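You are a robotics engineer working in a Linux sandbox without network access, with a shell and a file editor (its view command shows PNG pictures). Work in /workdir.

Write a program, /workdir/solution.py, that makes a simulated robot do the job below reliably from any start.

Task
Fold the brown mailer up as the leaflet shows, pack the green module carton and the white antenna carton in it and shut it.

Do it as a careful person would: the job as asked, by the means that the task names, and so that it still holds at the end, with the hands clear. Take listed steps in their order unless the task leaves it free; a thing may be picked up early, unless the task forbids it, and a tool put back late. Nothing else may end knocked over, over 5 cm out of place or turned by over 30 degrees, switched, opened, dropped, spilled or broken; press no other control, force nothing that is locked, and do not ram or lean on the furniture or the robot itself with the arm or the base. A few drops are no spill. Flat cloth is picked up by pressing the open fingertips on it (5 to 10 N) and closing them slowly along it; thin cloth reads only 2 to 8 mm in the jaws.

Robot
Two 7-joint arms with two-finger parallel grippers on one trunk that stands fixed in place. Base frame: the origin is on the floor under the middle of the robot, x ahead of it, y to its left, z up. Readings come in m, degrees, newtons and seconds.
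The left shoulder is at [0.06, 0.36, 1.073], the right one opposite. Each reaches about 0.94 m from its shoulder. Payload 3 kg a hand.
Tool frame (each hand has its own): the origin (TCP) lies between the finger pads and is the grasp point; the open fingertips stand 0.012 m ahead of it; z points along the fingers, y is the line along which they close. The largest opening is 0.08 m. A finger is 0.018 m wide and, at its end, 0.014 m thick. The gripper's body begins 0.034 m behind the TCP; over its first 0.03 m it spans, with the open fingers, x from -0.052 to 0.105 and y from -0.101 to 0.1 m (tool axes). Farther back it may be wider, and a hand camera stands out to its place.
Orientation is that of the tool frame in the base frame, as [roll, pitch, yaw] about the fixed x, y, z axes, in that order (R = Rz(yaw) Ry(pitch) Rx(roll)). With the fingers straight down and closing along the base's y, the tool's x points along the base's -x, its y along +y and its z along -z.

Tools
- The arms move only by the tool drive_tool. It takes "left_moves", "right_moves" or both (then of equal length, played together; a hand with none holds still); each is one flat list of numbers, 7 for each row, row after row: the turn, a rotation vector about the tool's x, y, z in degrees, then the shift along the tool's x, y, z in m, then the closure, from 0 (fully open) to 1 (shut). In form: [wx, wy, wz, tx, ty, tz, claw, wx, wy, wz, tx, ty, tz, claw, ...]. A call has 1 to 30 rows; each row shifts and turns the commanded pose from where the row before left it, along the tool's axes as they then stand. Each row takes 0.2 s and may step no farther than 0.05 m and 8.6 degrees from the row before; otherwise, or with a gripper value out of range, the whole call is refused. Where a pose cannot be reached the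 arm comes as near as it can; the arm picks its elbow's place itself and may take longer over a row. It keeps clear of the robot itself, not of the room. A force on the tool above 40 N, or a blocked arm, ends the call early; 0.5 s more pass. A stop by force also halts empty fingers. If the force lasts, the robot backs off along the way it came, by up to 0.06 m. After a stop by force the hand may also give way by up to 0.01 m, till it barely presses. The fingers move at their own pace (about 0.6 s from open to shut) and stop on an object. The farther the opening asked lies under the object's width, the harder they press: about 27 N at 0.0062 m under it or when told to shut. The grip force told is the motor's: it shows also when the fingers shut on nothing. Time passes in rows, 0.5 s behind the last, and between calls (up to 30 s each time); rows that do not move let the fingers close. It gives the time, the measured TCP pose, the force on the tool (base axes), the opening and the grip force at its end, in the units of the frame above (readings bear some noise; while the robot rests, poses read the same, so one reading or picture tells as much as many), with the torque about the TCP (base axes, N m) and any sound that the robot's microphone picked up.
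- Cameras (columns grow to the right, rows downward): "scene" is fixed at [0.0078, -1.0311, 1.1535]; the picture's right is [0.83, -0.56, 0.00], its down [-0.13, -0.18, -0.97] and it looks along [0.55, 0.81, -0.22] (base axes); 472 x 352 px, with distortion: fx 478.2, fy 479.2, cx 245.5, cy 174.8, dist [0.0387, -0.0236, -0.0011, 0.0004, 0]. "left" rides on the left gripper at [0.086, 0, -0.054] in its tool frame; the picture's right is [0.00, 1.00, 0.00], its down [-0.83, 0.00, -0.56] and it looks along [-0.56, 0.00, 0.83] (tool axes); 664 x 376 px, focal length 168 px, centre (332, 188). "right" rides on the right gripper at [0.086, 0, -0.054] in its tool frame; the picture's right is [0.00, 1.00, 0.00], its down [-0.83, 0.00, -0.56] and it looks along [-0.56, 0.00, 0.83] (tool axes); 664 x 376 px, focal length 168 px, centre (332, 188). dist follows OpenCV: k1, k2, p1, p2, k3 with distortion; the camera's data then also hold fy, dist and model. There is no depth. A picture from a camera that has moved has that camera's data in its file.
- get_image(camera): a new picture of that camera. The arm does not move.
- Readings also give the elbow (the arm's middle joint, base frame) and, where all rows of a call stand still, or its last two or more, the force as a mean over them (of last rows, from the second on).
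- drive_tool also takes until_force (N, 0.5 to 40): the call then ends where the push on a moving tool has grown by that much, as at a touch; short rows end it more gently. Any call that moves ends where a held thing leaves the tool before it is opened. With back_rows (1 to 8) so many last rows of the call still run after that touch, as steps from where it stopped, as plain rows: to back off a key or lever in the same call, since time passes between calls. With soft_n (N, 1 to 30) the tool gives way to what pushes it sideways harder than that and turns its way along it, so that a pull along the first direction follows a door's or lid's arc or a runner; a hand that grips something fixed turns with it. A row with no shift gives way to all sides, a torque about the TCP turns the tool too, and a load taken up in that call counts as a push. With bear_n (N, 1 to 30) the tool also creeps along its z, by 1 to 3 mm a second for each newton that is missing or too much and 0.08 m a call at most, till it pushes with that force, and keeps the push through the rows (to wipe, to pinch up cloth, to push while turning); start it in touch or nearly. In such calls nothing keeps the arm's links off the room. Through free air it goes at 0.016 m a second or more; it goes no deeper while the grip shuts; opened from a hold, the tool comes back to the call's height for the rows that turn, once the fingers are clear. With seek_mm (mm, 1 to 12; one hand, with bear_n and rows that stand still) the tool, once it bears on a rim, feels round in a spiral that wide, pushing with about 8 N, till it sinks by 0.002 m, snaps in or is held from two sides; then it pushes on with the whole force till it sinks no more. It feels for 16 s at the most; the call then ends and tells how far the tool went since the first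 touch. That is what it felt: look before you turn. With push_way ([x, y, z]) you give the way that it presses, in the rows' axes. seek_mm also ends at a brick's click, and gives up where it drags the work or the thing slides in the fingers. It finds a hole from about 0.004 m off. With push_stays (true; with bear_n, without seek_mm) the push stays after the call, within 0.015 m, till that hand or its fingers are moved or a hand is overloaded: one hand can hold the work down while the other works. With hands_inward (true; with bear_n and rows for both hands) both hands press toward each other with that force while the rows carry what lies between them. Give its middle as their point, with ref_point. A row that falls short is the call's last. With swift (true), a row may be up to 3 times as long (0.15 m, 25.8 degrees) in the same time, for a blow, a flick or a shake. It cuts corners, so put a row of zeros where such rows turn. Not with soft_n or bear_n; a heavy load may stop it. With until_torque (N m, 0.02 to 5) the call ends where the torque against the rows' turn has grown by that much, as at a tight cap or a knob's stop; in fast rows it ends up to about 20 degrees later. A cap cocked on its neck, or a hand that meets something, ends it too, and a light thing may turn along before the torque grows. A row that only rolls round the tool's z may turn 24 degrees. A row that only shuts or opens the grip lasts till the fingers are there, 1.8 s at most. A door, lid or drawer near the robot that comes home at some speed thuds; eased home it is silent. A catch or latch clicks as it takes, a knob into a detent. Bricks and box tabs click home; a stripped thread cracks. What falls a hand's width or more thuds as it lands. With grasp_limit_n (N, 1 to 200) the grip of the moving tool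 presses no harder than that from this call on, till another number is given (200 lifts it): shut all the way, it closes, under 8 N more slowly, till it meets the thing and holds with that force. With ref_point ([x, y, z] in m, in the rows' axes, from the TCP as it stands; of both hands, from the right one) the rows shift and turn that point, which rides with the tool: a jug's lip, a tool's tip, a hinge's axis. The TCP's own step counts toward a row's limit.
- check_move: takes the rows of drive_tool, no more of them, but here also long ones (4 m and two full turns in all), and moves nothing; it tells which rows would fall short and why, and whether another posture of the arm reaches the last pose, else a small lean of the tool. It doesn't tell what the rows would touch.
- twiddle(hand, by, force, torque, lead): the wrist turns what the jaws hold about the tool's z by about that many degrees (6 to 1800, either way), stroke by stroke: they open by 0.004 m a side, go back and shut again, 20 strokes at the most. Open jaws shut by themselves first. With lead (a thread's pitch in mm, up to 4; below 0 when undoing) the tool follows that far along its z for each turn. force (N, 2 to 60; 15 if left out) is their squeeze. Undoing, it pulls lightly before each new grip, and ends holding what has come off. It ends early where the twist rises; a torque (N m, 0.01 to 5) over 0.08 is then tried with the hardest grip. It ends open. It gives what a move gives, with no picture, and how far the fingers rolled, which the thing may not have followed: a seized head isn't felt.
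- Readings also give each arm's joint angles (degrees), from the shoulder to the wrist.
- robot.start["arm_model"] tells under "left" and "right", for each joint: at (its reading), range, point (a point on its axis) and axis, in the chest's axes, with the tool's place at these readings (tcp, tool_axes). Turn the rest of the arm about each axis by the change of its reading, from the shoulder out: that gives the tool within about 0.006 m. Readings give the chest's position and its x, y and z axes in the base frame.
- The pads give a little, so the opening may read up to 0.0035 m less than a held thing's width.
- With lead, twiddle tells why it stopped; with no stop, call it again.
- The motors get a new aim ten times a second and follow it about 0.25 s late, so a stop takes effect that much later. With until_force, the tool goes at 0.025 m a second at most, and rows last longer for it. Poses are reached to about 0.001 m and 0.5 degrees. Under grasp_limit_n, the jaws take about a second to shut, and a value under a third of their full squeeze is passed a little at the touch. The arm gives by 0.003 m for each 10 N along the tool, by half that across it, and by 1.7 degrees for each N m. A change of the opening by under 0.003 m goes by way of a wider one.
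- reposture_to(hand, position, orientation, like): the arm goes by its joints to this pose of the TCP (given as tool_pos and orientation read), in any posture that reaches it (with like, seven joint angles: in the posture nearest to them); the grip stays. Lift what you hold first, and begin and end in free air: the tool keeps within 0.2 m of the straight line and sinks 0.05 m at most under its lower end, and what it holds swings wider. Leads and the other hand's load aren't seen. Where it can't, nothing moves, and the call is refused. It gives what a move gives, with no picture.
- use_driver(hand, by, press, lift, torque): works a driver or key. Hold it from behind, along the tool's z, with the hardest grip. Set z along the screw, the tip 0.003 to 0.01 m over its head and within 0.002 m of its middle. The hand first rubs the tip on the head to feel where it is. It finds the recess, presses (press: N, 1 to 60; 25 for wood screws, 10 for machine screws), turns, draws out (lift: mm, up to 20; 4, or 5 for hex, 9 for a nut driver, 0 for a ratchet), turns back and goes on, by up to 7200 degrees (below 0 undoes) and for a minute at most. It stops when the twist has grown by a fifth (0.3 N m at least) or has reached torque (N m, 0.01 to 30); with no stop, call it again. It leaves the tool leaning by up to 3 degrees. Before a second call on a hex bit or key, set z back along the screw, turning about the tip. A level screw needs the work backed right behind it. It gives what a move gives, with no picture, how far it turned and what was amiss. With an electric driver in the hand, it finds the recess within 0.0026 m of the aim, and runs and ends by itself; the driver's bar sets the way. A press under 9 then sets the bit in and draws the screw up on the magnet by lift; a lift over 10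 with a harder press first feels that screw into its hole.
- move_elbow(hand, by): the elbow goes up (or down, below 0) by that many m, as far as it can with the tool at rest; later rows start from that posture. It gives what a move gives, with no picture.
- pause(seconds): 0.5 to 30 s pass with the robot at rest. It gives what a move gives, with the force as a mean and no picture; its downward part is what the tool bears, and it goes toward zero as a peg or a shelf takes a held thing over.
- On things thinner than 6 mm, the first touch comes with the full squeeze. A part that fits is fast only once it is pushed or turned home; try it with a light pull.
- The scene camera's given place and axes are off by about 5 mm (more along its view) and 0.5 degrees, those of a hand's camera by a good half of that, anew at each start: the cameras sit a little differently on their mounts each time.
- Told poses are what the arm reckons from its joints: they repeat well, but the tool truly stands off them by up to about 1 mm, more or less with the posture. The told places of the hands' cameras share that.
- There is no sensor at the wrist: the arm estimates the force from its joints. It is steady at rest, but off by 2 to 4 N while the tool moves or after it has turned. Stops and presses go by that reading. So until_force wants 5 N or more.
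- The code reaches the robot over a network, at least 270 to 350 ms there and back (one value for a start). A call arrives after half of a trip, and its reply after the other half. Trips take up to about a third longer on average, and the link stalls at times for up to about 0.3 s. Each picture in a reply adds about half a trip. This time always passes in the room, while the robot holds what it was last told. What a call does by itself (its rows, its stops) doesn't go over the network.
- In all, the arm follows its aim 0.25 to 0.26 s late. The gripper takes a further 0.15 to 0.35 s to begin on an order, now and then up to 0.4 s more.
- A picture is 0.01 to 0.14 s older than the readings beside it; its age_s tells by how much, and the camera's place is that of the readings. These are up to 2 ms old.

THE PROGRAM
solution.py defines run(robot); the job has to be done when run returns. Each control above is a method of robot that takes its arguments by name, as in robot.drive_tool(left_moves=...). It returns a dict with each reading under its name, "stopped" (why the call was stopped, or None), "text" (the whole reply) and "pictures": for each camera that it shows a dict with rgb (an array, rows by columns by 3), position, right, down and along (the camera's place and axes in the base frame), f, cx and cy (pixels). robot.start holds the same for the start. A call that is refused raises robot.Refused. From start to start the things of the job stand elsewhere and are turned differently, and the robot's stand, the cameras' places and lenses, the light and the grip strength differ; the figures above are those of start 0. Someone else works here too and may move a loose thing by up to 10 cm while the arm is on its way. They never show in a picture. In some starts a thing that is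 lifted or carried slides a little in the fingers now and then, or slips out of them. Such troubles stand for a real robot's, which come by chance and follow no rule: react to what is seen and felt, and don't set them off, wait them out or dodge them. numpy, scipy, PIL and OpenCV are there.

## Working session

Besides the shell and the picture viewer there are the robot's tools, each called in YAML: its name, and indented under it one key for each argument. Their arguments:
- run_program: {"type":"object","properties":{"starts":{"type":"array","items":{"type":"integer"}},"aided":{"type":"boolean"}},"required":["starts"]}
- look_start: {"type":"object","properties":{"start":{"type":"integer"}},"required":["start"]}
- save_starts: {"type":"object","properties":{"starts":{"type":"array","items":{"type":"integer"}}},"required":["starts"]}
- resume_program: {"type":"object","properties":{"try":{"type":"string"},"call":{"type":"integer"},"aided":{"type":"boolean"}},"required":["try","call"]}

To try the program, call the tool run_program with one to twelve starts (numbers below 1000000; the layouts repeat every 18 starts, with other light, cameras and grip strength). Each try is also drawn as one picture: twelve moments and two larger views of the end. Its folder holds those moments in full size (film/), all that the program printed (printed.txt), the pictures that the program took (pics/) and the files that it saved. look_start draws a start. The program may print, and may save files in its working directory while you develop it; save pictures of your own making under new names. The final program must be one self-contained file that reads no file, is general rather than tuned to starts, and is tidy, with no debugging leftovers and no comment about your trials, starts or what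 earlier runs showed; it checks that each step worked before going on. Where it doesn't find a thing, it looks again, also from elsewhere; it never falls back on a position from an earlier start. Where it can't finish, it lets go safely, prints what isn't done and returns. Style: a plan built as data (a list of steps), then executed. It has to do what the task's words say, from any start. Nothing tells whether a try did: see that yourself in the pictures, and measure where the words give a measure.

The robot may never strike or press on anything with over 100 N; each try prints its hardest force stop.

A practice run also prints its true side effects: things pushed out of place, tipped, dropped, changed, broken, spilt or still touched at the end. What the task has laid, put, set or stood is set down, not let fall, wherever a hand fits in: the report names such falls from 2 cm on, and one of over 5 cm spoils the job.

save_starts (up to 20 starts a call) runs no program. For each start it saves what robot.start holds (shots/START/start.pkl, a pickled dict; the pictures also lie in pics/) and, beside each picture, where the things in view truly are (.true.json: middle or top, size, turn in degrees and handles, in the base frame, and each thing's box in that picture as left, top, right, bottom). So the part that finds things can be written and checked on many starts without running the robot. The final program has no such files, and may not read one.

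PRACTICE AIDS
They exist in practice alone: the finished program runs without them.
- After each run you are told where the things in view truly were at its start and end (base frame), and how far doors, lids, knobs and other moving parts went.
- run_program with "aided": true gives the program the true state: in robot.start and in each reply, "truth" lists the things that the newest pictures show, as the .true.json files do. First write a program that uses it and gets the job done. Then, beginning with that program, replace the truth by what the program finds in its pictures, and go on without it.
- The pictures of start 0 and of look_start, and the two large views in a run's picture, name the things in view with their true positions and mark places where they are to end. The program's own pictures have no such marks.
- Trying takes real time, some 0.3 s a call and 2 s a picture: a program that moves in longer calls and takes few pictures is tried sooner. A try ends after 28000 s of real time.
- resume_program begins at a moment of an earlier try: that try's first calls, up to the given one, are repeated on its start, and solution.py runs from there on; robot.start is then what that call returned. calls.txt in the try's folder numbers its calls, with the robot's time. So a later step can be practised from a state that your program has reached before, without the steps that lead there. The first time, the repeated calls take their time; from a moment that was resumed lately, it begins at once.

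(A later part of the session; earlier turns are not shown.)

View /workdir/pics/m.png

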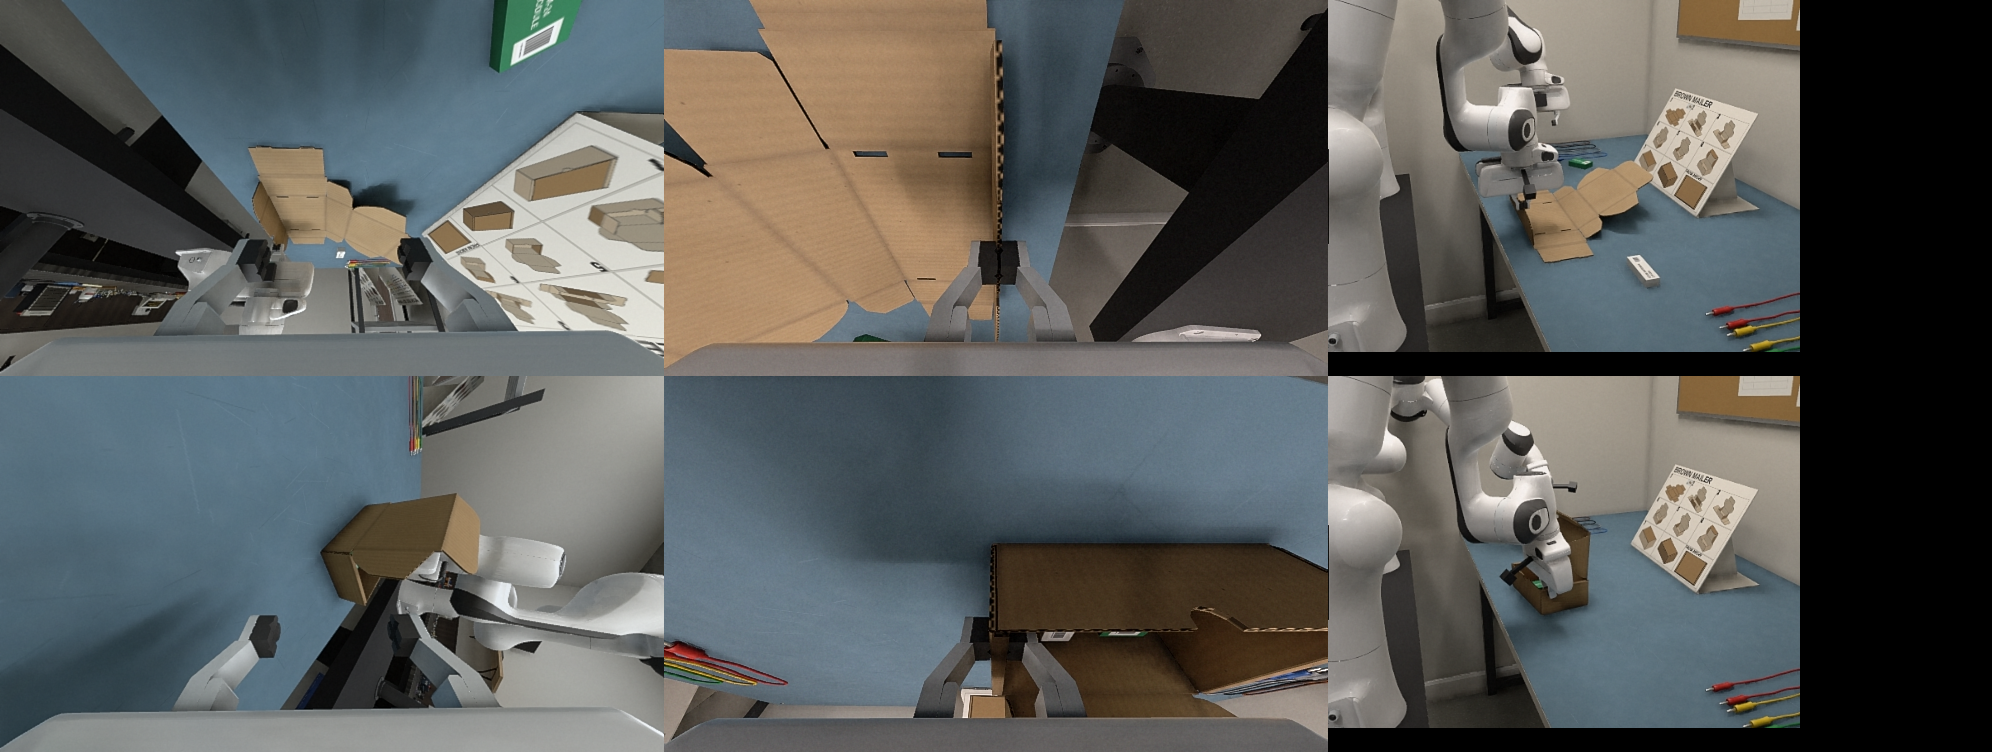

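```bash
cd /workdir && wc -l src/*.py && cat src/50_job.py
```

```text
  188 src/10_arms.py
   86 src/20_shape.py
  236 src/30_eyes.py
   48 src/40_card.py
  821 src/50_job.py
   65 src/90_run.py
 1444 total
REST = (560, -300, TABLE + 170, 90, 0, -20, 80)
REST_POSTURE = (3, 8, 0, 136, 31, 41, -112)
OUTLOOKS = [(590, -190, TABLE + 150, 145, 0, 0, 80), (430, -230, TABLE + 250, 0, 0, 0, 80)]
SIDE_OUTLOOKS = [(450, -330, TABLE + 220, 0, 0, 0, 80), (600, -330, TABLE + 190, 90, 0, 0, 80)]
LEEWAY = (25, 40, 8)
# From this bend on, the fingers fit under a wall.
RAISED = 24
# Cartons go this far from the middle; leaning by this much, the hand's wide body clears the side wall.
BERTH, LEAN = 33, 12
FRONT_FLAP = Flap((58, -FLOOR_V), (0, -1), WALL)
BACK_FLAP = Flap((0, FLOOR_V), (0, 1), WALL)
SIDE_FLAP = Flap((FLOOR_U, 0), (1, 0), SIDE)
# Where parts of the hands come down near the table while they fold, in the box frame.
HANDS_ROOM = np.array([(u, v, 0)
                       for v, far in ((-250, 90), (-180, 90), (-110, 290), (-15, 385), (15, 385), (100, 250))
                       for u in span(-far, far, 20)])


def shoulder(hand):
    return vec(60, -360 * hand)


def under_side(hand, angle, curl=0.0):
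    """The way point at which the fingertips carry a side wall, whose inner half is bent by the curl."""
    ridge = vec(FLOOR_U + RIM * cos(angle), 0, CARD / 2 + RIM * sin(angle))
    spot = outside(ridge, vec(1, 0, 0), vec(0, 0, 1), angle + curl, np.interp(angle, [5, 20, 45], [63, 56, 48]))
    lean = np.interp(angle, [5, 20, 50, 90], [24, 38, 38, 12])
    return mirrored(hand, touching(spot, np.interp(angle, [35, 70], [90, 0]), lean, 0))


class Job:
    """What is known about the things on the table, and the steps that work on them."""

    def __init__(self, robot):
        self.robot = robot
        self.arms = Arms(robot)
        self.cameras = {name: Camera(2 if name == "scene" else 1) for name in CAMERAS}
        self.box = self.work = self.room = None
        self.bends = {name: 0.0 for name in PANELS}
        self.cartons = {}
        self.holds = {}
        self.carried = {}
        self.free_half = LEFT

    # Looking.

    def look(self, *names):
        return [View(self.robot.get_image(camera=name)["pictures"][name], self.cameras[name])
                for name in names or CAMERAS]

    def look_round(self, outlooks):
        """Pictures of the whole table, taken by both hands from several sides."""
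        views = []
        for way in outlooks:
            self.arms.move({hand: [mirrored_base(hand, way)] for hand in HANDS})
            views += self.look("left", "right")
        self.rest(LEFT, RIGHT)
        return views + self.look()

    def locate(self, *doubtful):
        """Look where the mailer is and how it is bent; tells how far it has moved."""
        pose, bends = follow(self.look(), self.box.pose, self.bends, doubtful)
        moved = np.linalg.norm([*(pose - self.box.pose)[:2], 2 * wrap(pose[2] - self.box.heading)])
        if self.holds and moved > 35:
            raise Trouble("the mailer is not seen where the hand holds it")
        self.box, self.bends = Frame(*pose), bends
        return moved

    def off_place(self, x, y, heading):
        """Whether the mailer is farther than this from the work place."""
        return np.any(np.abs(self.box.pose - self.work.pose)[:2] > (x, y)) or abs(wrap(self.box.heading)) > heading

    def expect(self, name, likely, least):
        """Check by sight that a crease is bent far enough."""
        self.bends[name] = likely
        self.locate(name)
        if self.bends[name] < least:
            raise Trouble(f"the panel stands at {self.bends[name]:.0f} degrees")

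    # Moves in the box frame.

    def go(self, hand, *ways, step=40.0):
        self.go_both({hand: ways}, step)

    def go_both(self, paths, step=40.0):
        self.arms.move({hand: [self.box.to_base(vec(*way)) for way in ways] for hand, ways in paths.items()}, step)

    def aim(self, hand):
        return self.box.to_local(self.arms.aim[hand])

    def felt(self, hand):
        return self.box.to_local(self.arms.felt(hand))

    def approach(self, ways):
        """Go to way points beside the mailer and follow it, should it have been moved meanwhile."""
        for _ in range(2):
            self.go_both({hand: [way] for hand, way in ways.items()})
            if self.holds or self.locate() < 8:
                return
            if self.off_place(*LEEWAY):
                break
        raise Trouble("the mailer does not stay in its place")

    def hop(self, hand, way, height=110.0):
        """Go up, across and down to a way point."""
        up, over = self.aim(hand), vec(*way)
        over[2] = max(over[2] + 14, height)
        if up[2] < height:
            self.go(hand, raised(up, height - up[2]))
        self.approach({hand: over})
        self.go(hand, raised(way, 14), raised(way, 4), way)
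        self.arms.settle(hand)

    def shift(self, hand, u=0.0, v=0.0, z=0.0, step=40.0):
        self.go(hand, self.aim(hand) + [u, v, z, 0, 0, 0, 0], step=step)

    def grip(self, hand, gap):
        self.arms.move({hand: [np.r_[self.arms.aim[hand][:6], gap]]})
        return self.arms.felt(hand)[6]

    def seize(self, hand, width, what):
        if not -3.5 < self.grip(hand, 0) - width < 3 or self.arms.felt(hand)[6] < 1:
            raise Trouble(f"the {what} is not in the jaws")

    def let_go(self, hand, gap=60.0, back=45.0):
        self.grip(hand, gap)
        way = self.arms.aim[hand].copy()
        way[:3] -= back * tool_axes(way)[:, 2]
        self.arms.move({hand: [way]}, 15)
        self.holds.pop(hand, None)

    def gate(self, hand, way):
        """The way point by which a hand passes the upright lid on its way in or out."""
        return np.r_[210 * hand, np.clip(way[1], -62, -20), 110, way[3:5], 0, way[6]]

    def rest(self, *hands):
        """Take hands off the mailer and out to their own sides, from where their cameras see the work."""
        paths = {}
        for hand in hands:
            if self.holds.get(hand) == "flat":
                self.shift(hand, z=15, step=6)
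            elif hand in self.holds:
                self.let_go(hand, 46)
            self.holds.pop(hand, None)
            up, way = self.arms.aim[hand].copy(), mirrored_base(hand, REST)
            if np.abs(up - way).max() > 1:
                up[2] = max(up[2], TABLE + 110)
                local = self.box and self.box.to_local(up)
                inside = self.bends["back"] > 60 and local[0] * hand < 180 and local[1] < 30
                paths[hand] = [up, self.box.to_base(self.gate(hand, local)) if inside else up, way]
        if paths:
            self.arms.move(paths)
        for hand in paths:
            self.arms.reposture(hand, paths[hand][-1], REST_POSTURE)

    def recover(self, doubtful, holder_first):
        """Set down what is carried, let go of the mailer, draw back and look again."""
        if self.box is None:
            return
        for hand, grasp in list(self.carried.items()):
            if self.arms.felt(hand)[6] > 12:
                self.shift(hand, z=max(100 - self.aim(hand)[2], 0), step=15)
                self.arms.move({hand: [raised(grasp, 95)]}, 20)
                self.set_down(hand, self.box.to_local(grasp))
            self.carried.pop(hand, None)
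        for hand in sorted(HANDS, key=lambda hand: hand in self.holds, reverse=holder_first):
            if np.hypot(*self.aim(hand)[:2]) < 260 and hand not in self.holds:
                gap = self.arms.aim[hand][6]
                self.let_go(hand, 30 if self.grip(hand, gap) > gap + 1 else gap)
            self.rest(hand)
        self.locate(*doubtful)
        if self.off_place(*LEEWAY) and self.bends["front"] > 66 and self.bends["lid"] < 15:
            self.draw_mailer(self.work)

    def withdraw(self):
        """Where drawing back fails: open each hand, lift it above the lid and take it out to its side."""
        for hand in (*HANDS, *HANDS):
            with suppress(Trouble, self.robot.Refused):
                self.grip(hand, min(self.arms.felt(hand)[6] + 20, 80))
                up = self.arms.aim[hand].copy()
                up[2] = TABLE + 270
                self.arms.move({hand: [up, raised(mirrored_base(hand, REST), 100)]}, 20)
        self.holds.clear()
        self.carried.clear()

    # Holding the mailer.

    def press(self, hand, u, v, yaw, lean_u, lean_v, depth, gap=0.0):
        """Hold the blank down with the fingertips."""
        way = touching((vec(u, v, CARD), vec(0, 0, 1)), yaw, lean_u, lean_v) + [0, 0, 0, 0, 0, 0, gap]
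        self.hop(hand, raised(way, 8), 50)
        self.holds[hand] = "flat"
        self.go(hand, raised(way, -depth), step=2)

    def hold_flat(self, hand):
        """Press the side wall, while it still lies flat, on the table."""
        if self.holds.get(hand) != "flat":
            self.rest(hand)
            self.press(hand, 190 * hand, 0, 90 * hand, 22 * hand, 0, depth=8, gap=66)
        self.rest(-hand)

    def hold_wall(self, hand, wall):
        """Pinch the front wall, which sets it upright, or the finished side wall, and bear on it."""
        way, width, short = {"front wall": ((50, -FLOOR_V, 45, 90, 30, 0, 30), CARD, 8),
                             "side wall": ((95, -38, 47, 0, 0, -8, 30), RIDGE + CARD, 0)}[wall]
        if self.holds.get(hand) != wall:
            self.rest(LEFT, RIGHT)
            self.go(hand, self.gate(hand, mirrored(hand, way)))
            self.hop(hand, mirrored(hand, way) + [0, -short, 0, 0, 0, 0, 30], 85)
            self.holds[hand] = wall
            self.go(hand, mirrored(hand, way), step=4)
            self.seize(hand, width, wall)
            self.shift(hand, z=-5, step=2)

    def draw_mailer(self, goal):
        """Move a mailer whose walls stand to another place."""
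        hand = RIGHT if self.box.pose[1] + goal.pose[1] < 0 else LEFT
        self.hold_wall(hand, "side wall" if self.bends["inner", hand] == 90 else "front wall")
        held, first = raised(self.aim(hand), 6), (*self.box.pose[:2], wrap(self.box.heading))
        self.arms.move({hand: [Frame(*pose).to_base(held) for pose in blend(first, goal.pose)]})
        self.box = goal
        self.rest(hand)
        self.locate()

    # Handling the cartons.

    def open_table(self):
        """The cells on which a carton can lie outside the mailer."""
        return (self.room > 0) & np.any(np.abs(self.box.local(GRID)[..., :2]) > (FLOOR_U, FLOOR_V), -1)

    def find_carton(self, colour):
        """Look for a carton from where the hands rest and, till it is plainly seen, from other places."""
        best = spot_carton(self.look(), colour, self.open_table())
        for hand in sorted(HANDS, key=lambda hand: hand * self.cartons[colour][1]):
            for way in (mirrored_base(hand, way) for way in SIDE_OUTLOOKS):
                if best.clarity < PLAIN:
                    self.arms.move({hand: [way]})
                    below = self.open_table() & (distances(GRID, way[None]) < 240)
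                    best = max(best, spot_carton(self.look(HANDS[hand]), colour, below), key=lambda seen: seen.clarity)
            self.rest(hand)
        return best

    def pick(self, colour, pose):
        """Take a carton up by its long sides; tells with which hand."""
        hand, width = RIGHT if pose[1] < 0 else LEFT, CARTONS[colour][1]

        def grasping(x, y, heading):
            away = vec(x, y) - shoulder(hand)
            lean = -away / np.linalg.norm(away) * np.clip((np.linalg.norm(away) - 750) / 4, 0, 24)
            return vec(x, y, TABLE + 6, wrap(heading, 50 * hand, 180), *lean, width + 22)

        self.arms.move({hand: [raised(grasping(*pose), 100)]})
        for _ in range(3):
            self.arms.move({hand: [raised(grasping(*pose), 40)]}, 25)
            before = pose
            clarity, pose = spot_carton(self.look(HANDS[hand]), colour, distances(GRID, before[None]) < 35)
            if clarity < PLAIN - 0.05:
                raise Trouble(f"the {colour} carton is not under the hand")
            if np.linalg.norm(pose[:2] - before[:2]) < 6 and abs(wrap(pose[2] - before[2], 0, 180)) < 8:
                break
        else:
            raise Trouble(f"the {colour} carton does not stay in its place")
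        grasp = grasping(*pose)
        grasp[3] = wrap(grasp[3], self.arms.aim[hand][3], 180)
        self.arms.settle(hand)
        self.arms.move({hand: [raised(grasp, 20), grasp]}, 7)
        self.seize(hand, width, f"{colour} carton")
        self.carried[hand] = np.r_[grasp[:6], 0]
        self.shift(hand, z=18, step=9)
        return hand

    def touch_down(self, hand, place):
        """Come down to a way point, but only till the hand bears on something."""
        self.go(hand, raised(place, 36), raised(place, 24), step=15)
        self.arms.settle(hand)
        for height in (16, 10, 5, 1, -1.5):
            self.go(hand, raised(place, height), step=2)
            if self.felt(hand)[2] - self.aim(hand)[2] > 2:
                break

    def set_down(self, hand, place):
        """Lower the carried carton till it stands, open the jaws and rise."""
        self.touch_down(hand, place)
        width = self.felt(hand)[6]
        self.grip(hand, width + 12)
        del self.carried[hand]
        self.shift(hand, z=100, step=15)
        if width < 12:
            raise Trouble("the carton has slipped out of the jaws")

    def drag(self, top):
        """Draw a packed carton away from the side wall with the edge of one pad on its top."""
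        hand, gap = RIGHT if top[0] > 0 else LEFT, 50
        way = mirrored(hand, (abs(top[0]) + 5 - gap / 2, top[1], top[2] - 1 - gap / 2 * sin(LEAN), 0, -LEAN, 0, gap))
        self.go(hand, mirrored(hand, (280, 0, 115, 0, 0, 0, gap)), raised(way, 90))
        self.touch_down(hand, way)
        self.shift(hand, u=BERTH * hand - top[0], step=5)
        self.shift(hand, z=100, step=15)
        self.leave(hand)

    def leave(self, hand):
        """Go out to the side, past the lid's spread wing, and rest."""
        self.shift(hand, u=280 * hand - self.aim(hand)[0])
        self.rest(hand)

    def look_inside(self, colour, hand):
        """The middle of a carton's top in the mailer, or None if it is not seen there."""
        length, width, height = CARTONS[colour]
        floor = np.stack(np.meshgrid(span(-84, 84, CELL), span(-52, 56, CELL), [CARD + height]), -1)[:, :, 0]
        self.go(hand, (20 * hand, 0, 115, 0, 0, 0, 80))
        top = floor[carton_among(*self.look(HANDS[hand]), self.box.point(floor), colour)]
        self.leave(hand)
        return top.mean(0) if len(top) * CELL ** 2 > 0.3 * length * width else None

    def put_in(self, colour, pose):
        """Carry a carton round the wing and over the side wall into the mailer's free half; tells with which hand."""
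        u, v, _ = self.box.local(vec(*pose[:2], TABLE))
        if abs(u) < 205 and abs(v) < 100:
            self.draw_mailer(Frame(self.work.pose[0], 115 * np.sign(u), 0))
< truncated lines 328-534 >
...145, 108, 58, 20),
              (125, 140, 106, 50, 28), (125, 130, 70, 35, 32), (125, 55, 30, 20, 32), step=12)
        sweep((125, 55, 30, 20, 32), (157, 55, 30, 20, 28), step=3)
        self.robot.pause(seconds=12)
        sweep((157, 55, 30, 20, 28), (125, 55, 30, 20, 32), (105, 130, 70, 35, 32), (100, 140, 106, 50, 28),
              (70, 145, 108, 58, 20), (70, 145, 190, 58, 20), step=12)
        self.rest(RIGHT)
        self.bends.update({("back ear", side): -20 for side in HANDS})
        self.expect("back", 91, 80)

    def fold_front_wall(self):
        """Bend the front wall far over and hold it there, so that it springs back to upright."""
        def pushing(angle):
            early = np.interp(angle, [70, 135], [1, 0])
            return touching(FRONT_FLAP.behind(angle, 55, -28), 45 * early, -6 * early, -12 - 15 * early)

        self.hold_flat(LEFT)
        between = (80, -100, 120, 50, -15, -5, 0)
        self.go(RIGHT, between)
        self.hop(RIGHT, pushing(35))
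        self.go(RIGHT, *map(pushing, span(35, 135)), step=5)
        self.go(RIGHT, *map(pushing, span(135, 157)), step=3)
        self.robot.pause(seconds=12)
        self.go(RIGHT, *map(pushing, span(157, 70, 10)), step=10)
        self.go(RIGHT, raised(pushing(70), 50), between)
        self.rest(RIGHT)
        self.bends.update({("front ear", side): -20 for side in HANDS})
        self.expect("front", 91, 80)

    def fold_back_ear(self, hand):
        """Push the ear round against the back wall, from where it springs back to square."""
        def pushing(angle, radius, z, *stance):
            spot = outside(vec(EAR_U, FLOOR_V, z), vec(1, 0, 0), vec(0, -1, 0), angle, radius)
            return mirrored(hand, touching(spot, *stance))

        # The push bends the back wall forward; easing off once lets it spring back before the wrist passes the wing.
        keys = [(-48, 58, 36, 108, 40, 12), (0, 49, 36, 84, 42, -4), (42, 49, 36, 76, 42, -4), (5, 52, 36, 72, 42, -4),
                (45, 50, 35, 60, 40, -4), (70, 47, 32, 40, 33, -3), (88, 47, 30, 6, 14, -4), (104, 47, 30, 0, -2, -5),
                (140, 45, 30, 0, -4, -10), (185, 45, 30, 0, -4, -10)]
        path = [pushing(*key) for key in blend(*keys)]
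        self.hold_flat(-hand)
        self.go(hand, path[0] + mirrored(hand, (50, 0, 20, 0, 0, 0, 0)), path[0])
        self.go(hand, *path, step=8)
        self.robot.pause(seconds=1)
        self.go(hand, *[pushing(*key) for key in blend(keys[-1], keys[-2], (70, 58, 30, 0, 0, -3), step=10)])
        self.square_ear(hand, "back ear")
        self.rest(hand)
        self.locate("back")

    def fold_front_ear(self, hand):
        """Push the ear round against the front wall, from where it springs back to square."""
        def pushing(angle, radius, z, *stance):
            spot = outside(vec(EAR_U, -FLOOR_V, z), vec(1, 0, 0), vec(0, 1, 0), angle, radius)
            return mirrored(hand, touching(spot, *stance))

        keys = [(-48, 48, 9, 0, 18, 0), (0, 60, 9, 0, 18, -3), (35, 54, 9, 0, 18, 0), (70, 46, 22, 0, 8, 4),
                (100, 42, 24, 0, 0, 4), (150, 42, 24, 0, 0, 4), (185, 42, 24, 0, 0, 4)]
        path = [pushing(*key) for key in blend(*keys, step=8)]
        self.hold_flat(-hand)
        self.hop(hand, path[0])
        self.go(hand, *path, step=8)
        self.robot.pause(seconds=1)
        self.go(hand, *[pushing(*key) for key in blend(keys[-1], keys[-3], (70, 50, 30, 0, 0, 4), step=10)])
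        self.square_ear(hand, "front ear")
        self.rest(hand)
        self.locate("front")

    def square_ear(self, hand, ear):
        """Pinch an ear from above, which shows that it is folded and leaves it square."""
        v, lean = {"back ear": (21, -12), "front ear": (-21, 0)}[ear]
        way = mirrored(hand, (EAR_U, v, 35, 0, 0, lean, 50))
        self.shift(hand, z=max(85 - self.aim(hand)[2], 0))
        self.go(hand, way + [0, 50 * sin(lean), 50, 0, 0, 0, 0])
        self.go(hand, way, step=12)
        self.seize(hand, CARD, ear)
        self.let_go(hand, 40, 50)
        self.bends[ear, hand] = 90

    def lift_side(self, hand):
        """Tilt the box by its front wall to get a finger under a flat side wall, and break that wall's crease."""
        def tilted(angle):
            tilt = turn(-angle, 0, 0)
            return np.r_[rear + tilt @ (held[:3] - rear), stance(tilt @ box_axes(held)), 0]

        if self.bends["outer", hand] >= RAISED:
            return
        self.hold_wall(-hand, "front wall")
        held, rear = raised(self.aim(-hand), 5), vec(0, FLOOR_V, 0)
        self.hop(hand, under_side(hand, 5.5) + [20 * hand, 0, 0, 0, 0, 0, 0])
        self.go(-hand, *map(tilted, span(0, 25)), step=8)
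        self.go(hand, under_side(hand, 5.5), step=4)
        self.go(-hand, *map(tilted, span(25, 3)), step=8)
        self.go(-hand, held, raised(held, -5), step=2)
        self.go(hand, *[under_side(hand, *key) for key in blend([5.5], [85], [28])], step=12)
        self.shift(hand, u=30 * hand)
        self.rest(hand)
        self.bends["front"] = 90
        self.expect(("outer", hand), 38, RAISED)

    def straighten_back(self, hand):
        """Push the back wall, which the ears have bent backward, upright again."""
        def pushing(angle):
            return mirrored(hand, touching(BACK_FLAP.behind(angle, 135, 120), 90, 55, 12))

        self.hold_wall(-hand, "front wall")
        self.go(hand, pushing(52) + mirrored(hand, (70, 0, 0, 0, 0, 0, 0)), pushing(52))
        self.go(hand, *map(pushing, span(52, 89)), pushing(75), step=8)
        self.shift(hand, u=70 * hand)
        self.rest(hand)
        self.expect("back", 88, 76)

    def lock_side(self, hand):
        """Roll a side wall over the ears and seat its tabs; only when they are locked does it stay upright."""
        if self.bends["outer", hand] < 78:
            self.hold_wall(-hand, "front wall")
            self.roll_side(hand)
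            self.seat_tabs(hand)
        self.rest(LEFT, RIGHT)
        self.bends.update({(name, hand): 90 for name in ("outer", "ridge", "inner")}, front=90, back=90)
        self.bends["lid"] = self.bends["lid"] or 1
        self.locate()

    def roll_side(self, hand):
        """Raise a side wall and, with the jaws astride it, bend its inner half down into the box."""
        def straddling(pad_u, z, clear=1.5):
            gap = FLOOR_U + CARD / 2 + clear - pad_u
            return mirrored(hand, (pad_u + gap / 2, 0, z, 0, 0, 0, gap))

        curl = self.bends["ridge", hand] + self.bends["inner", hand]
        if curl > 40:
            self.raise_curled_side(hand)
        else:
            self.raise_side(hand, curl)
            keys = (74, 84, 24), (77, 66, 27), (77, 64, 27), (56, 62, 6)
            self.go(hand, *[straddling(*key) for key in keys], step=5)
        self.bends.update({("outer", hand): 52, ("ridge", hand): 55, ("inner", hand): 20})
        self.go(hand, straddling(54, 50, 4), straddling(60, 38), straddling(70, 28), straddling(77, 25), step=5)
        self.bends["inner", hand] = 50

    def raise_side(self, hand, curl):
        """Push a side wall upright with the fingertips and break the crease at its top."""
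        path = [under_side(hand, angle, curl) for angle in span(self.bends["outer", hand] - 12, 90)]
        self.hop(hand, path[0] + [20 * hand, 0, 0, 0, 0, 0, 0])
        self.go(hand, *path, step=12)
        self.go(hand, mirrored(hand, (90, 0, 108, 0, 5, 0, 0)), mirrored(hand, (78, 0, 96, 0, 0, 0, 0)), step=5)

    def raise_curled_side(self, hand):
        """Take a side wall that has sprung open again between the jaws and push it upright."""
        def forking(angle, lean, gap, back=0):
            tip = SIDE_FLAP.behind(angle, 53)[0] + gap / 2 * vec(-cos(lean), 0, sin(lean))
            return mirrored(hand, (*(tip + back * vec(sin(lean), 0, cos(lean))), 0, lean, 0, gap))

        first = min(self.bends["outer", hand], 52) - 7
        self.hop(hand, forking(first, 42, 80, 50))
        keys = (first, 42, 80), (85, 42, 80), (85, 42, 52), (85, 0, 50)
        self.go(hand, *[forking(*key) for key in blend(*keys)], step=5)

    def seat_tabs(self, hand):
        """Squeeze the rolled wall while rising, to ease its tabs over the floor; press it down with the palm."""
        def astride(z, gap):
            return mirrored(hand, (95 - max(gap - 13, 0) / 2, 0, z, 0, 0, 0, gap))

        def press(gap):
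            self.grip(hand, gap)
            self.go(hand, astride(26, gap), step=4)
            for z in (14, 12, 10, 8):
                if self.arms.load(hand) < 28:
                    self.go(hand, *[astride(z, gap)] * 3, step=1.5)

        before = self.arms.clicks
        self.shift(-hand, z=3)
        for _ in range(5):
            with suppress(Trouble):
                self.go(hand, astride(25, 25), step=4)
                self.go(hand, astride(25, 13), astride(26, 3), astride(30, 3), step=1.2)
            for gap in (8, 11.5) if 6 < self.felt(hand)[6] < 12.5 else ():
                with suppress(Trouble):
                    press(gap)
            if self.arms.clicks > before:
                break
        self.shift(hand, z=13, step=4)
        self.let_go(hand, 30, 60)
        if self.arms.clicks == before:
            raise Trouble("the tabs have not clicked home")

    def pack(self, colour):
        """Put a carton in, unless it is there, and see that it lies clear of where the wings come down."""
        clarity, pose = self.find_carton(colour)
        top = self.look_inside(colour, self.free_half) if clarity < PLAIN else None
        if top is None and clarity > GLIMPSED:
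            top = self.look_inside(colour, self.put_in(colour, pose))
        for _ in range(3):
            if top is not None and abs(top[0]) + CARTONS[colour][1] / 2 > 70:
                self.drag(top)
                self.locate()
                top = self.look_inside(colour, self.free_half)
        if top is None:
            raise Trouble(f"the {colour} carton is not seen in the mailer")
        if self.off_place(*LEEWAY):
            self.draw_mailer(self.work)
        self.free_half = RIGHT if top[0] < 0 else LEFT

    def lid_hinge(self):
        return vec(0, FLOOR_V + WALL * cos(self.bends["back"]), CARD / 2 + WALL * sin(self.bends["back"]))

    def on_lid(self, hand, u, along, inward, axes, gap):
        """A way point given in the lid's own frame, in which the lid stands upright at v = 0."""
        lid, hinge = turn(self.bends["back"] + self.bends["lid"] - 90, 0, 0), self.lid_hinge()
        return mirrored(hand, np.r_[hinge + lid @ vec(u, -inward, along), stance(lid @ axes), gap])

    def fold_tuck(self, hand):
        """Pinch the tuck flap from the side and turn it about its crease."""
        def pinching(angle, u=64, gap=0):
            axes = turn(angle, 0, 0) @ box_axes(vec(0, 0, 0, -90, 80, 0, 0))
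            return self.on_lid(hand, u, LID + 38 * cos(angle), 38 * sin(angle), axes, gap)

        self.hold_wall(-hand, "side wall")
        first = self.bends["tuck"]
        self.go(hand, pinching(first, 200, 60), pinching(first, 100, 60))
        self.go(hand, pinching(first, gap=60), step=10)
        self.seize(hand, CARD, "tuck flap")
        self.go(hand, *map(pinching, span(first, 108)))
        self.go(hand, *map(pinching, span(108, 66, 8)))
        self.let_go(hand, 50, 120)
        self.rest(hand)
        self.expect("tuck", 56, 35)

    def fold_wing(self, hand):
        """Push the wing round with one finger and squeeze it against the lid."""
        axes = box_axes(vec(0, 0, 0, -90, 80, 0, 0))

        def pushing(angle, radius, gap):
            point, normal = outside(vec(WING_U, 0), vec(1, 0), vec(0, 1), angle, radius)
            u, inward = point + 7 * abs(normal[1]) * normal
            return self.on_lid(hand, u, 62, inward - 7 - gap / 2, axes, gap)

        self.hold_wall(-hand, "side wall")
        keys = [(-30, 52, 60), (10, 46, 60), (40, 46, 60), (90, 42, 60), (135, 40, 60)]
        path = [pushing(*key) for key in blend(*keys)]
        self.go(hand, path[0] + mirrored(hand, (70, 0, 10, 0, 0, 0, 0)), path[0])
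        self.go(hand, *path, step=6)
        squeeze = (55, 44), (52, 28), (51, 16), (51, 10)
        self.go(hand, *[self.on_lid(hand, u, 62, 2, axes, gap) for u, gap in squeeze], step=2)
        self.robot.pause(seconds=2)
        self.grip(hand, 80)
        self.go(hand, pushing(100, 66, 80), step=8)
        self.shift(hand, u=120 * hand, step=15)
        self.rest(LEFT, RIGHT)
        in_line = mirrored(hand, (WING_U - 10, -52, 150, 0, 0, 0, 80))
        self.go(hand, self.gate(hand, in_line), in_line)
        self.expect(("wing", hand), 92, 70)
        self.bends["wing", hand] = 90
        self.rest(hand)

    def shut_lid(self):
        """Cradle the corner of lid and tuck in the open jaws and turn it down till the tuck is in."""

        def cradling(lid, tuck, gap=70.0, on_tuck=42.0):
            on_lid = np.sqrt(gap ** 2 - (on_tuck * sin(tuck)) ** 2) - on_tuck * cos(tuck)
            up, forward, hinge = vec(0, 0, 1), vec(0, -1, 0), vec(0, FLOOR_V + 1, CARD / 2 + WALL)
            corner = hinge + LID * (cos(lid) * up + sin(lid) * forward)
            front, _ = outside(corner, up, forward, lid + tuck, on_tuck)
            across = outside(hinge, up, forward, lid, LID - on_lid)[0] - front
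            lean = min(np.degrees(np.arctan2(-across[2], across[1])), np.interp(tuck, [25, 70], [35, 56]))
            return np.r_[front + gap / 2 * vec(0, cos(lean), -sin(lean)), 90, 0, lean, gap]

        if self.bends["lid"] > 76:
            return
        hold = vec(-93.5, -10, RIM + 9, 90, -85, 0, 50)
        self.hop(LEFT, hold + [-60, 0, 6, 0, 0, 0, 0])
        self.go(LEFT, raised(hold, 6), step=15)
        self.holds[LEFT] = "flat"
        self.go(LEFT, raised(hold, -3), step=1.5)
        lid, tuck = self.bends["lid"], self.bends["tuck"]
        # The lid leads, so that its spring keeps the tuck from sliding under the finger; at 48 degrees
        # the tuck's edge still swings clear over the front wall.
        keys = [(lid - 4, tuck - 22), (lid, tuck), (lid + 11, tuck + 10), (min(lid + 22, 64), 90),
                (min(lid + 26, 48), 100), (min(lid + 30, 48), 110), (69, 110)]
        self.hop(RIGHT, cradling(*keys[0]), 270)
        self.go(RIGHT, *[cradling(*key) for key in blend(*keys)], step=6)
        self.go(RIGHT, (0, -29, self.aim(RIGHT)[2] + 3, 90, 0, 0, 80), (0, -29, RIM + 1, 90, 0, 0, 80), step=2)
        self.go(LEFT, raised(hold, 8), hold + [-90, 0, 30, 0, 0, 0, 0], step=15)
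        self.rest(LEFT, RIGHT)
        self.bends["tuck"] = 90
        self.expect("lid", 85, 76)

    def press_lid(self):
        """Press the lid's front edge down till it is level with the walls."""
        self.hop(RIGHT, (0, -42, RIM + 18, 0, 0, 0, 70))
        self.go(RIGHT, (0, -42, RIM - 4, 0, 0, 0, 70), step=1.5)
        self.robot.pause(seconds=5)
        self.shift(RIGHT, z=20, step=3)
        self.rest(RIGHT)
        self.expect("lid", 90, 85)
```

```bash
cd /workdir && cat src/10_arms.py src/90_run.py
```

```text
"""Fold the brown mailer, pack the two cartons and shut it.

Lengths are in mm and angles in degrees. The box frame has its origin on the table under
the middle of the mailer's floor, u to the right, v toward the lid and z up. A hand is +1
(right) or -1 (left). A way point is [x, y, z, yaw, lean x, lean y, opening]: the middle
between the fingertips, the turn about the fingers (at 0 the hand's camera is on the side of
the robot or of the box's front), the lean of the hand from upright, and the jaws' opening.
"""
import re
from collections import namedtuple
from contextlib import suppress

import cv2
import numpy as np
from scipy import ndimage, optimize, spatial
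from scipy.spatial.transform import Rotation

HANDS = {1: "right", -1: "left"}
RIGHT, LEFT = 1, -1
TABLE = 740.0
TIP = 12.0
DOWN = np.diag([-1.0, 1.0, -1.0])


class Trouble(Exception):
    """A step did not work."""


def cos(angle):
    return np.cos(np.radians(angle))


def sin(angle):
    return np.sin(np.radians(angle))


def vec(*values):
    return np.array(values, float)


def wrap(angle, about=0.0, period=360.0):
    return (angle - about + period / 2) % period - period / 2 + about


def turn(*rotation_vector):
    return cv2.Rodrigues(np.radians(vec(*rotation_vector)))[0]


def span(first, last, step=5.0):
    """Values from first to last, both included, at most a step apart."""
    return np.linspace(first, last, int(np.ceil(abs(last - first) / step)) + 1)


def tool_axes(way):
    return turn(-way[5], way[4], 0) @ turn(0, 0, way[3]) @ DOWN


def angles_of(axes):
    slant = np.hypot(*axes[:2, 2])
    lean = -axes[:2, 2] / max(slant, 1e-9) * np.degrees(np.arctan2(slant, -axes[2, 2]))
    upright = turn(-lean[1], lean[0], 0).T @ axes @ DOWN
    return np.r_[np.degrees(np.arctan2(upright[1, 0], upright[0, 0])), lean]


def mirrored(side, way):
    return vec(*way) * [side, 1, 1, side, side, 1, 1]


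def mirrored_base(hand, way):
    return vec(*way) * [1, hand, 1, hand, 1, hand, 1]


def raised(way, by):
    return vec(*way) + [0, 0, by, 0, 0, 0, 0]


class Frame:
    """A frame on the table; its heading is the direction of its v axis."""

    def __init__(self, x, y, heading):
        self.origin = vec(x, y, TABLE)
        self.heading = heading
        self.pose = vec(x, y, heading)
        self.axes = turn(0, 0, heading - 90)

    def point(self, points):
        return self.origin + np.asarray(points, float) @ self.axes.T

    def local(self, points):
        return (points - self.origin) @ self.axes

    def to_base(self, way):
        lean = self.axes[:2, :2] @ way[4:6]
        return np.r_[self.point(way[:3]), way[3] + self.heading, lean, way[6]]

    def to_local(self, way):
        lean = way[4:6] @ self.axes[:2, :2]
        return np.r_[self.local(way[:3]), way[3] - self.heading, lean, way[6]]


class Arms:
    """Drives the hands through way points of the base frame."""

    def __init__(self, robot):
        self.robot = robot
        self.clicks = 0
        self.reading = robot.pause(seconds=0.5)
        self.aim = {hand: self.felt(hand) for hand in HANDS}

    def felt(self, hand):
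        """The way point at which the hand really is."""
        name = HANDS[hand]
        axes = Rotation.from_euler("xyz", self.reading[name + "_orientation"], degrees=True).as_matrix()
        yaw, *lean = angles_of(axes)
        tip = 1000 * vec(*self.reading[name + "_tool_pos"]) + TIP * axes[:, 2]
        return np.r_[tip, wrap(yaw, 80 * hand), lean, 1000 * self.reading[name + "_grip_width"]]

    def load(self, hand):
        return np.linalg.norm(self.reading[HANDS[hand] + "_force"])

    @staticmethod
    def row(first, second):
        a, b = tool_axes(first), tool_axes(second)
        shift = second[:3] - TIP * b[:, 2] - first[:3] + TIP * a[:, 2]
        rotation = Rotation.from_matrix(a.T @ b).as_rotvec(degrees=True)
        return [*rotation, *(a.T @ shift / 1000), np.clip(1 - second[6] / 80, 0, 1)]

    def move(self, paths, step=40.0):
        """Play equally long lists of way points, one for each hand that moves."""
        dense = {hand: [self.aim[hand]] for hand in paths}
        for ways in zip(*paths.values()):
            legs = {}
            for hand, way in zip(paths, ways):
                legs[hand] = np.r_[way[:3], wrap(way[3], 80 * hand), way[4:]] - dense[hand][-1]
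            count = int(np.ceil(max(
                max(np.linalg.norm(leg[:3]) / step, (abs(leg[3]) + np.hypot(*leg[4:6])) / 8, 0.5)
                for leg in legs.values())))
            for hand, leg in legs.items():
                dense[hand] += list(dense[hand][-1] + np.outer(np.arange(1, count + 1) / count, leg))
        total = len(next(iter(dense.values()))) - 1
        for first in range(0, total, 30):
            self.drive({hand: ways[first:first + 31] for hand, ways in dense.items()})

    def drive(self, paths, patience=2):
        moves = {HANDS[hand] + "_moves": [float(x) for a, b in zip(ways, ways[1:]) for x in self.row(a, b)]
                 for hand, ways in paths.items()}
        self.reading = self.robot.drive_tool(**moves)
        self.clicks += self.reading["text"].count("click")
        for hand, ways in paths.items():
            self.aim[hand] = ways[-1]
        reasons = [line for line in self.reading["text"].split("\n") if "out of reach" in line]
        if self.reading["stopped"]:
            reasons.append(self.reading["stopped"])
        if any(np.linalg.norm((self.felt(hand) - self.aim[hand])[:6]) > 14 for hand in paths):
            reasons.append("a hand was held back")
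        if not reasons:
            return
        wanted, self.aim = self.aim, {hand: np.r_[self.felt(hand)[:6], self.aim[hand][6]] for hand in HANDS}
        stop = re.search(r"stopped in row (\d+) \((\w+) hand\): the (force|held thing left)", reasons[0])
        if not (stop and patience):
            raise Trouble(reasons[0])
        # The move goes on if card has merely shifted between the jaws, or a hand that only holds can ease off.
        stopped = RIGHT if stop[2] == HANDS[RIGHT] else LEFT
        if stop[3] == "force" and stopped not in paths:
            wanted[stopped] = 0.75 * wanted[stopped] + 0.25 * self.aim[stopped]
        elif stop[3] == "force" or self.felt(stopped)[6] < 1:
            raise Trouble(reasons[0])
        rows = range(int(stop[1]), len(next(iter(paths.values()))))
        self.drive({hand: [self.aim[hand]] + [paths[hand][row] if hand in paths else wanted[hand] for row in rows]
                    for hand in HANDS}, patience - 1)

    def settle(self, hand):
        """Take up the drift between the aim and a hand that is in free air."""
        self.aim[hand] = np.r_[self.felt(hand)[:3], self.aim[hand][3:]]

    def reposture(self, hand, way, like):
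        """Go by the joints to a way point in free air, unless the arm already stands much like that."""
        name = HANDS[hand]
        there = np.linalg.norm(self.aim[hand][:3] - way[:3]) < 1
        if there and np.abs(vec(*self.reading[name + "_joint angles"]) - like).max() < 15:
            return
        axes = tool_axes(way)
        self.reading = self.robot.reposture_to(
            hand=name, position=((way[:3] - TIP * axes[:, 2]) / 1000).tolist(), like=list(like),
            orientation=Rotation.from_matrix(axes).as_euler("xyz", degrees=True).tolist())
        self.aim[hand] = np.r_[way[:6], self.aim[hand][6]]


# After trouble in a step, its panels are looked at anew and the plan goes back by so many steps.
Step = namedtuple("Step", "name action arguments panels back", defaults=((), (), 0))

PLAN = [
    Step("find the things", Job.survey),
    Step("make room", Job.clear_room),
    Step("lay the blank square", Job.square_up, back=1),
    Step("keep the room clear", Job.clear_room),
    Step("raise the front wall", Job.raise_front, (), ["front"], back=3),
    Step("raise the back wall", Job.raise_back, (), ["back", "front"], back=1),
    Step("fold the back wall", Job.fold_back_wall, (), ["back"]),
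    Step("fold the front wall", Job.fold_front_wall, (), ["front"]),
    Step("fold the right back ear", Job.fold_back_ear, [RIGHT], ["back", ("back ear", RIGHT)]),
    Step("fold the right front ear", Job.fold_front_ear, [RIGHT], ["front", ("front ear", RIGHT)]),
    Step("fold the left back ear", Job.fold_back_ear, [LEFT], ["back", ("back ear", LEFT)]),
    Step("fold the left front ear", Job.fold_front_ear, [LEFT], ["front", ("front ear", LEFT)]),
    Step("keep the room clear", Job.clear_room),
    Step("lift the right side wall", Job.lift_side, [RIGHT], [("outer", RIGHT)]),
    Step("set the back wall upright", Job.straighten_back, [RIGHT], ["back"]),
    Step("lock the right side wall", Job.lock_side, [RIGHT], [("outer", RIGHT), ("ridge", RIGHT)], back=2),
    Step("lift the left side wall", Job.lift_side, [LEFT], [("outer", LEFT)]),
    Step("lock the left side wall", Job.lock_side, [LEFT], [("outer", LEFT), ("ridge", LEFT)], back=1),
    Step("pack the green module carton", Job.pack, ["green"]),
    Step("pack the white antenna carton", Job.pack, ["white"]),
    Step("fold the tuck flap", Job.fold_tuck, [RIGHT], ["tuck"]),
    Step("fold the right wing", Job.fold_wing, [RIGHT], [("wing", RIGHT)]),
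    Step("fold the left wing", Job.fold_wing, [LEFT], [("wing", LEFT)]),
    Step("shut the lid", Job.shut_lid, (), ["lid", "tuck"]),
    Step("press the lid home", Job.press_lid, (), ["lid", "tuck"], back=1),
]
ATTEMPTS = 5


def draw_back(job, panels):
    """Get the hands clear after trouble; tells whether the work can go on."""
    for attempt in range(5):
        if attempt == 4:
            job.withdraw()
        try:
            job.recover(panels, holder_first=attempt % 2 == 1)
            return True
        except (Trouble, job.robot.Refused) as trouble:
            print(f"Trouble in drawing back: {trouble}")
    return False


def run(robot):
    job = Job(robot)
    failures = [0] * len(PLAN)
    index = 0
    while index < len(PLAN) and max(failures) < ATTEMPTS:
        step = PLAN[index]
        try:
            step.action(job, *step.arguments)
            index += 1
        except (Trouble, robot.Refused) as trouble:
            print(f"Trouble in '{step.name}': {trouble}")
            failures[index] += 1
            index -= step.back
            if not draw_back(job, step.panels):
                break
    if index < len(PLAN):
        print("Not done: " + "; ".join(step.name for step in PLAN[index:]))
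    else:
        print("The mailer is folded, packed and shut.")
```

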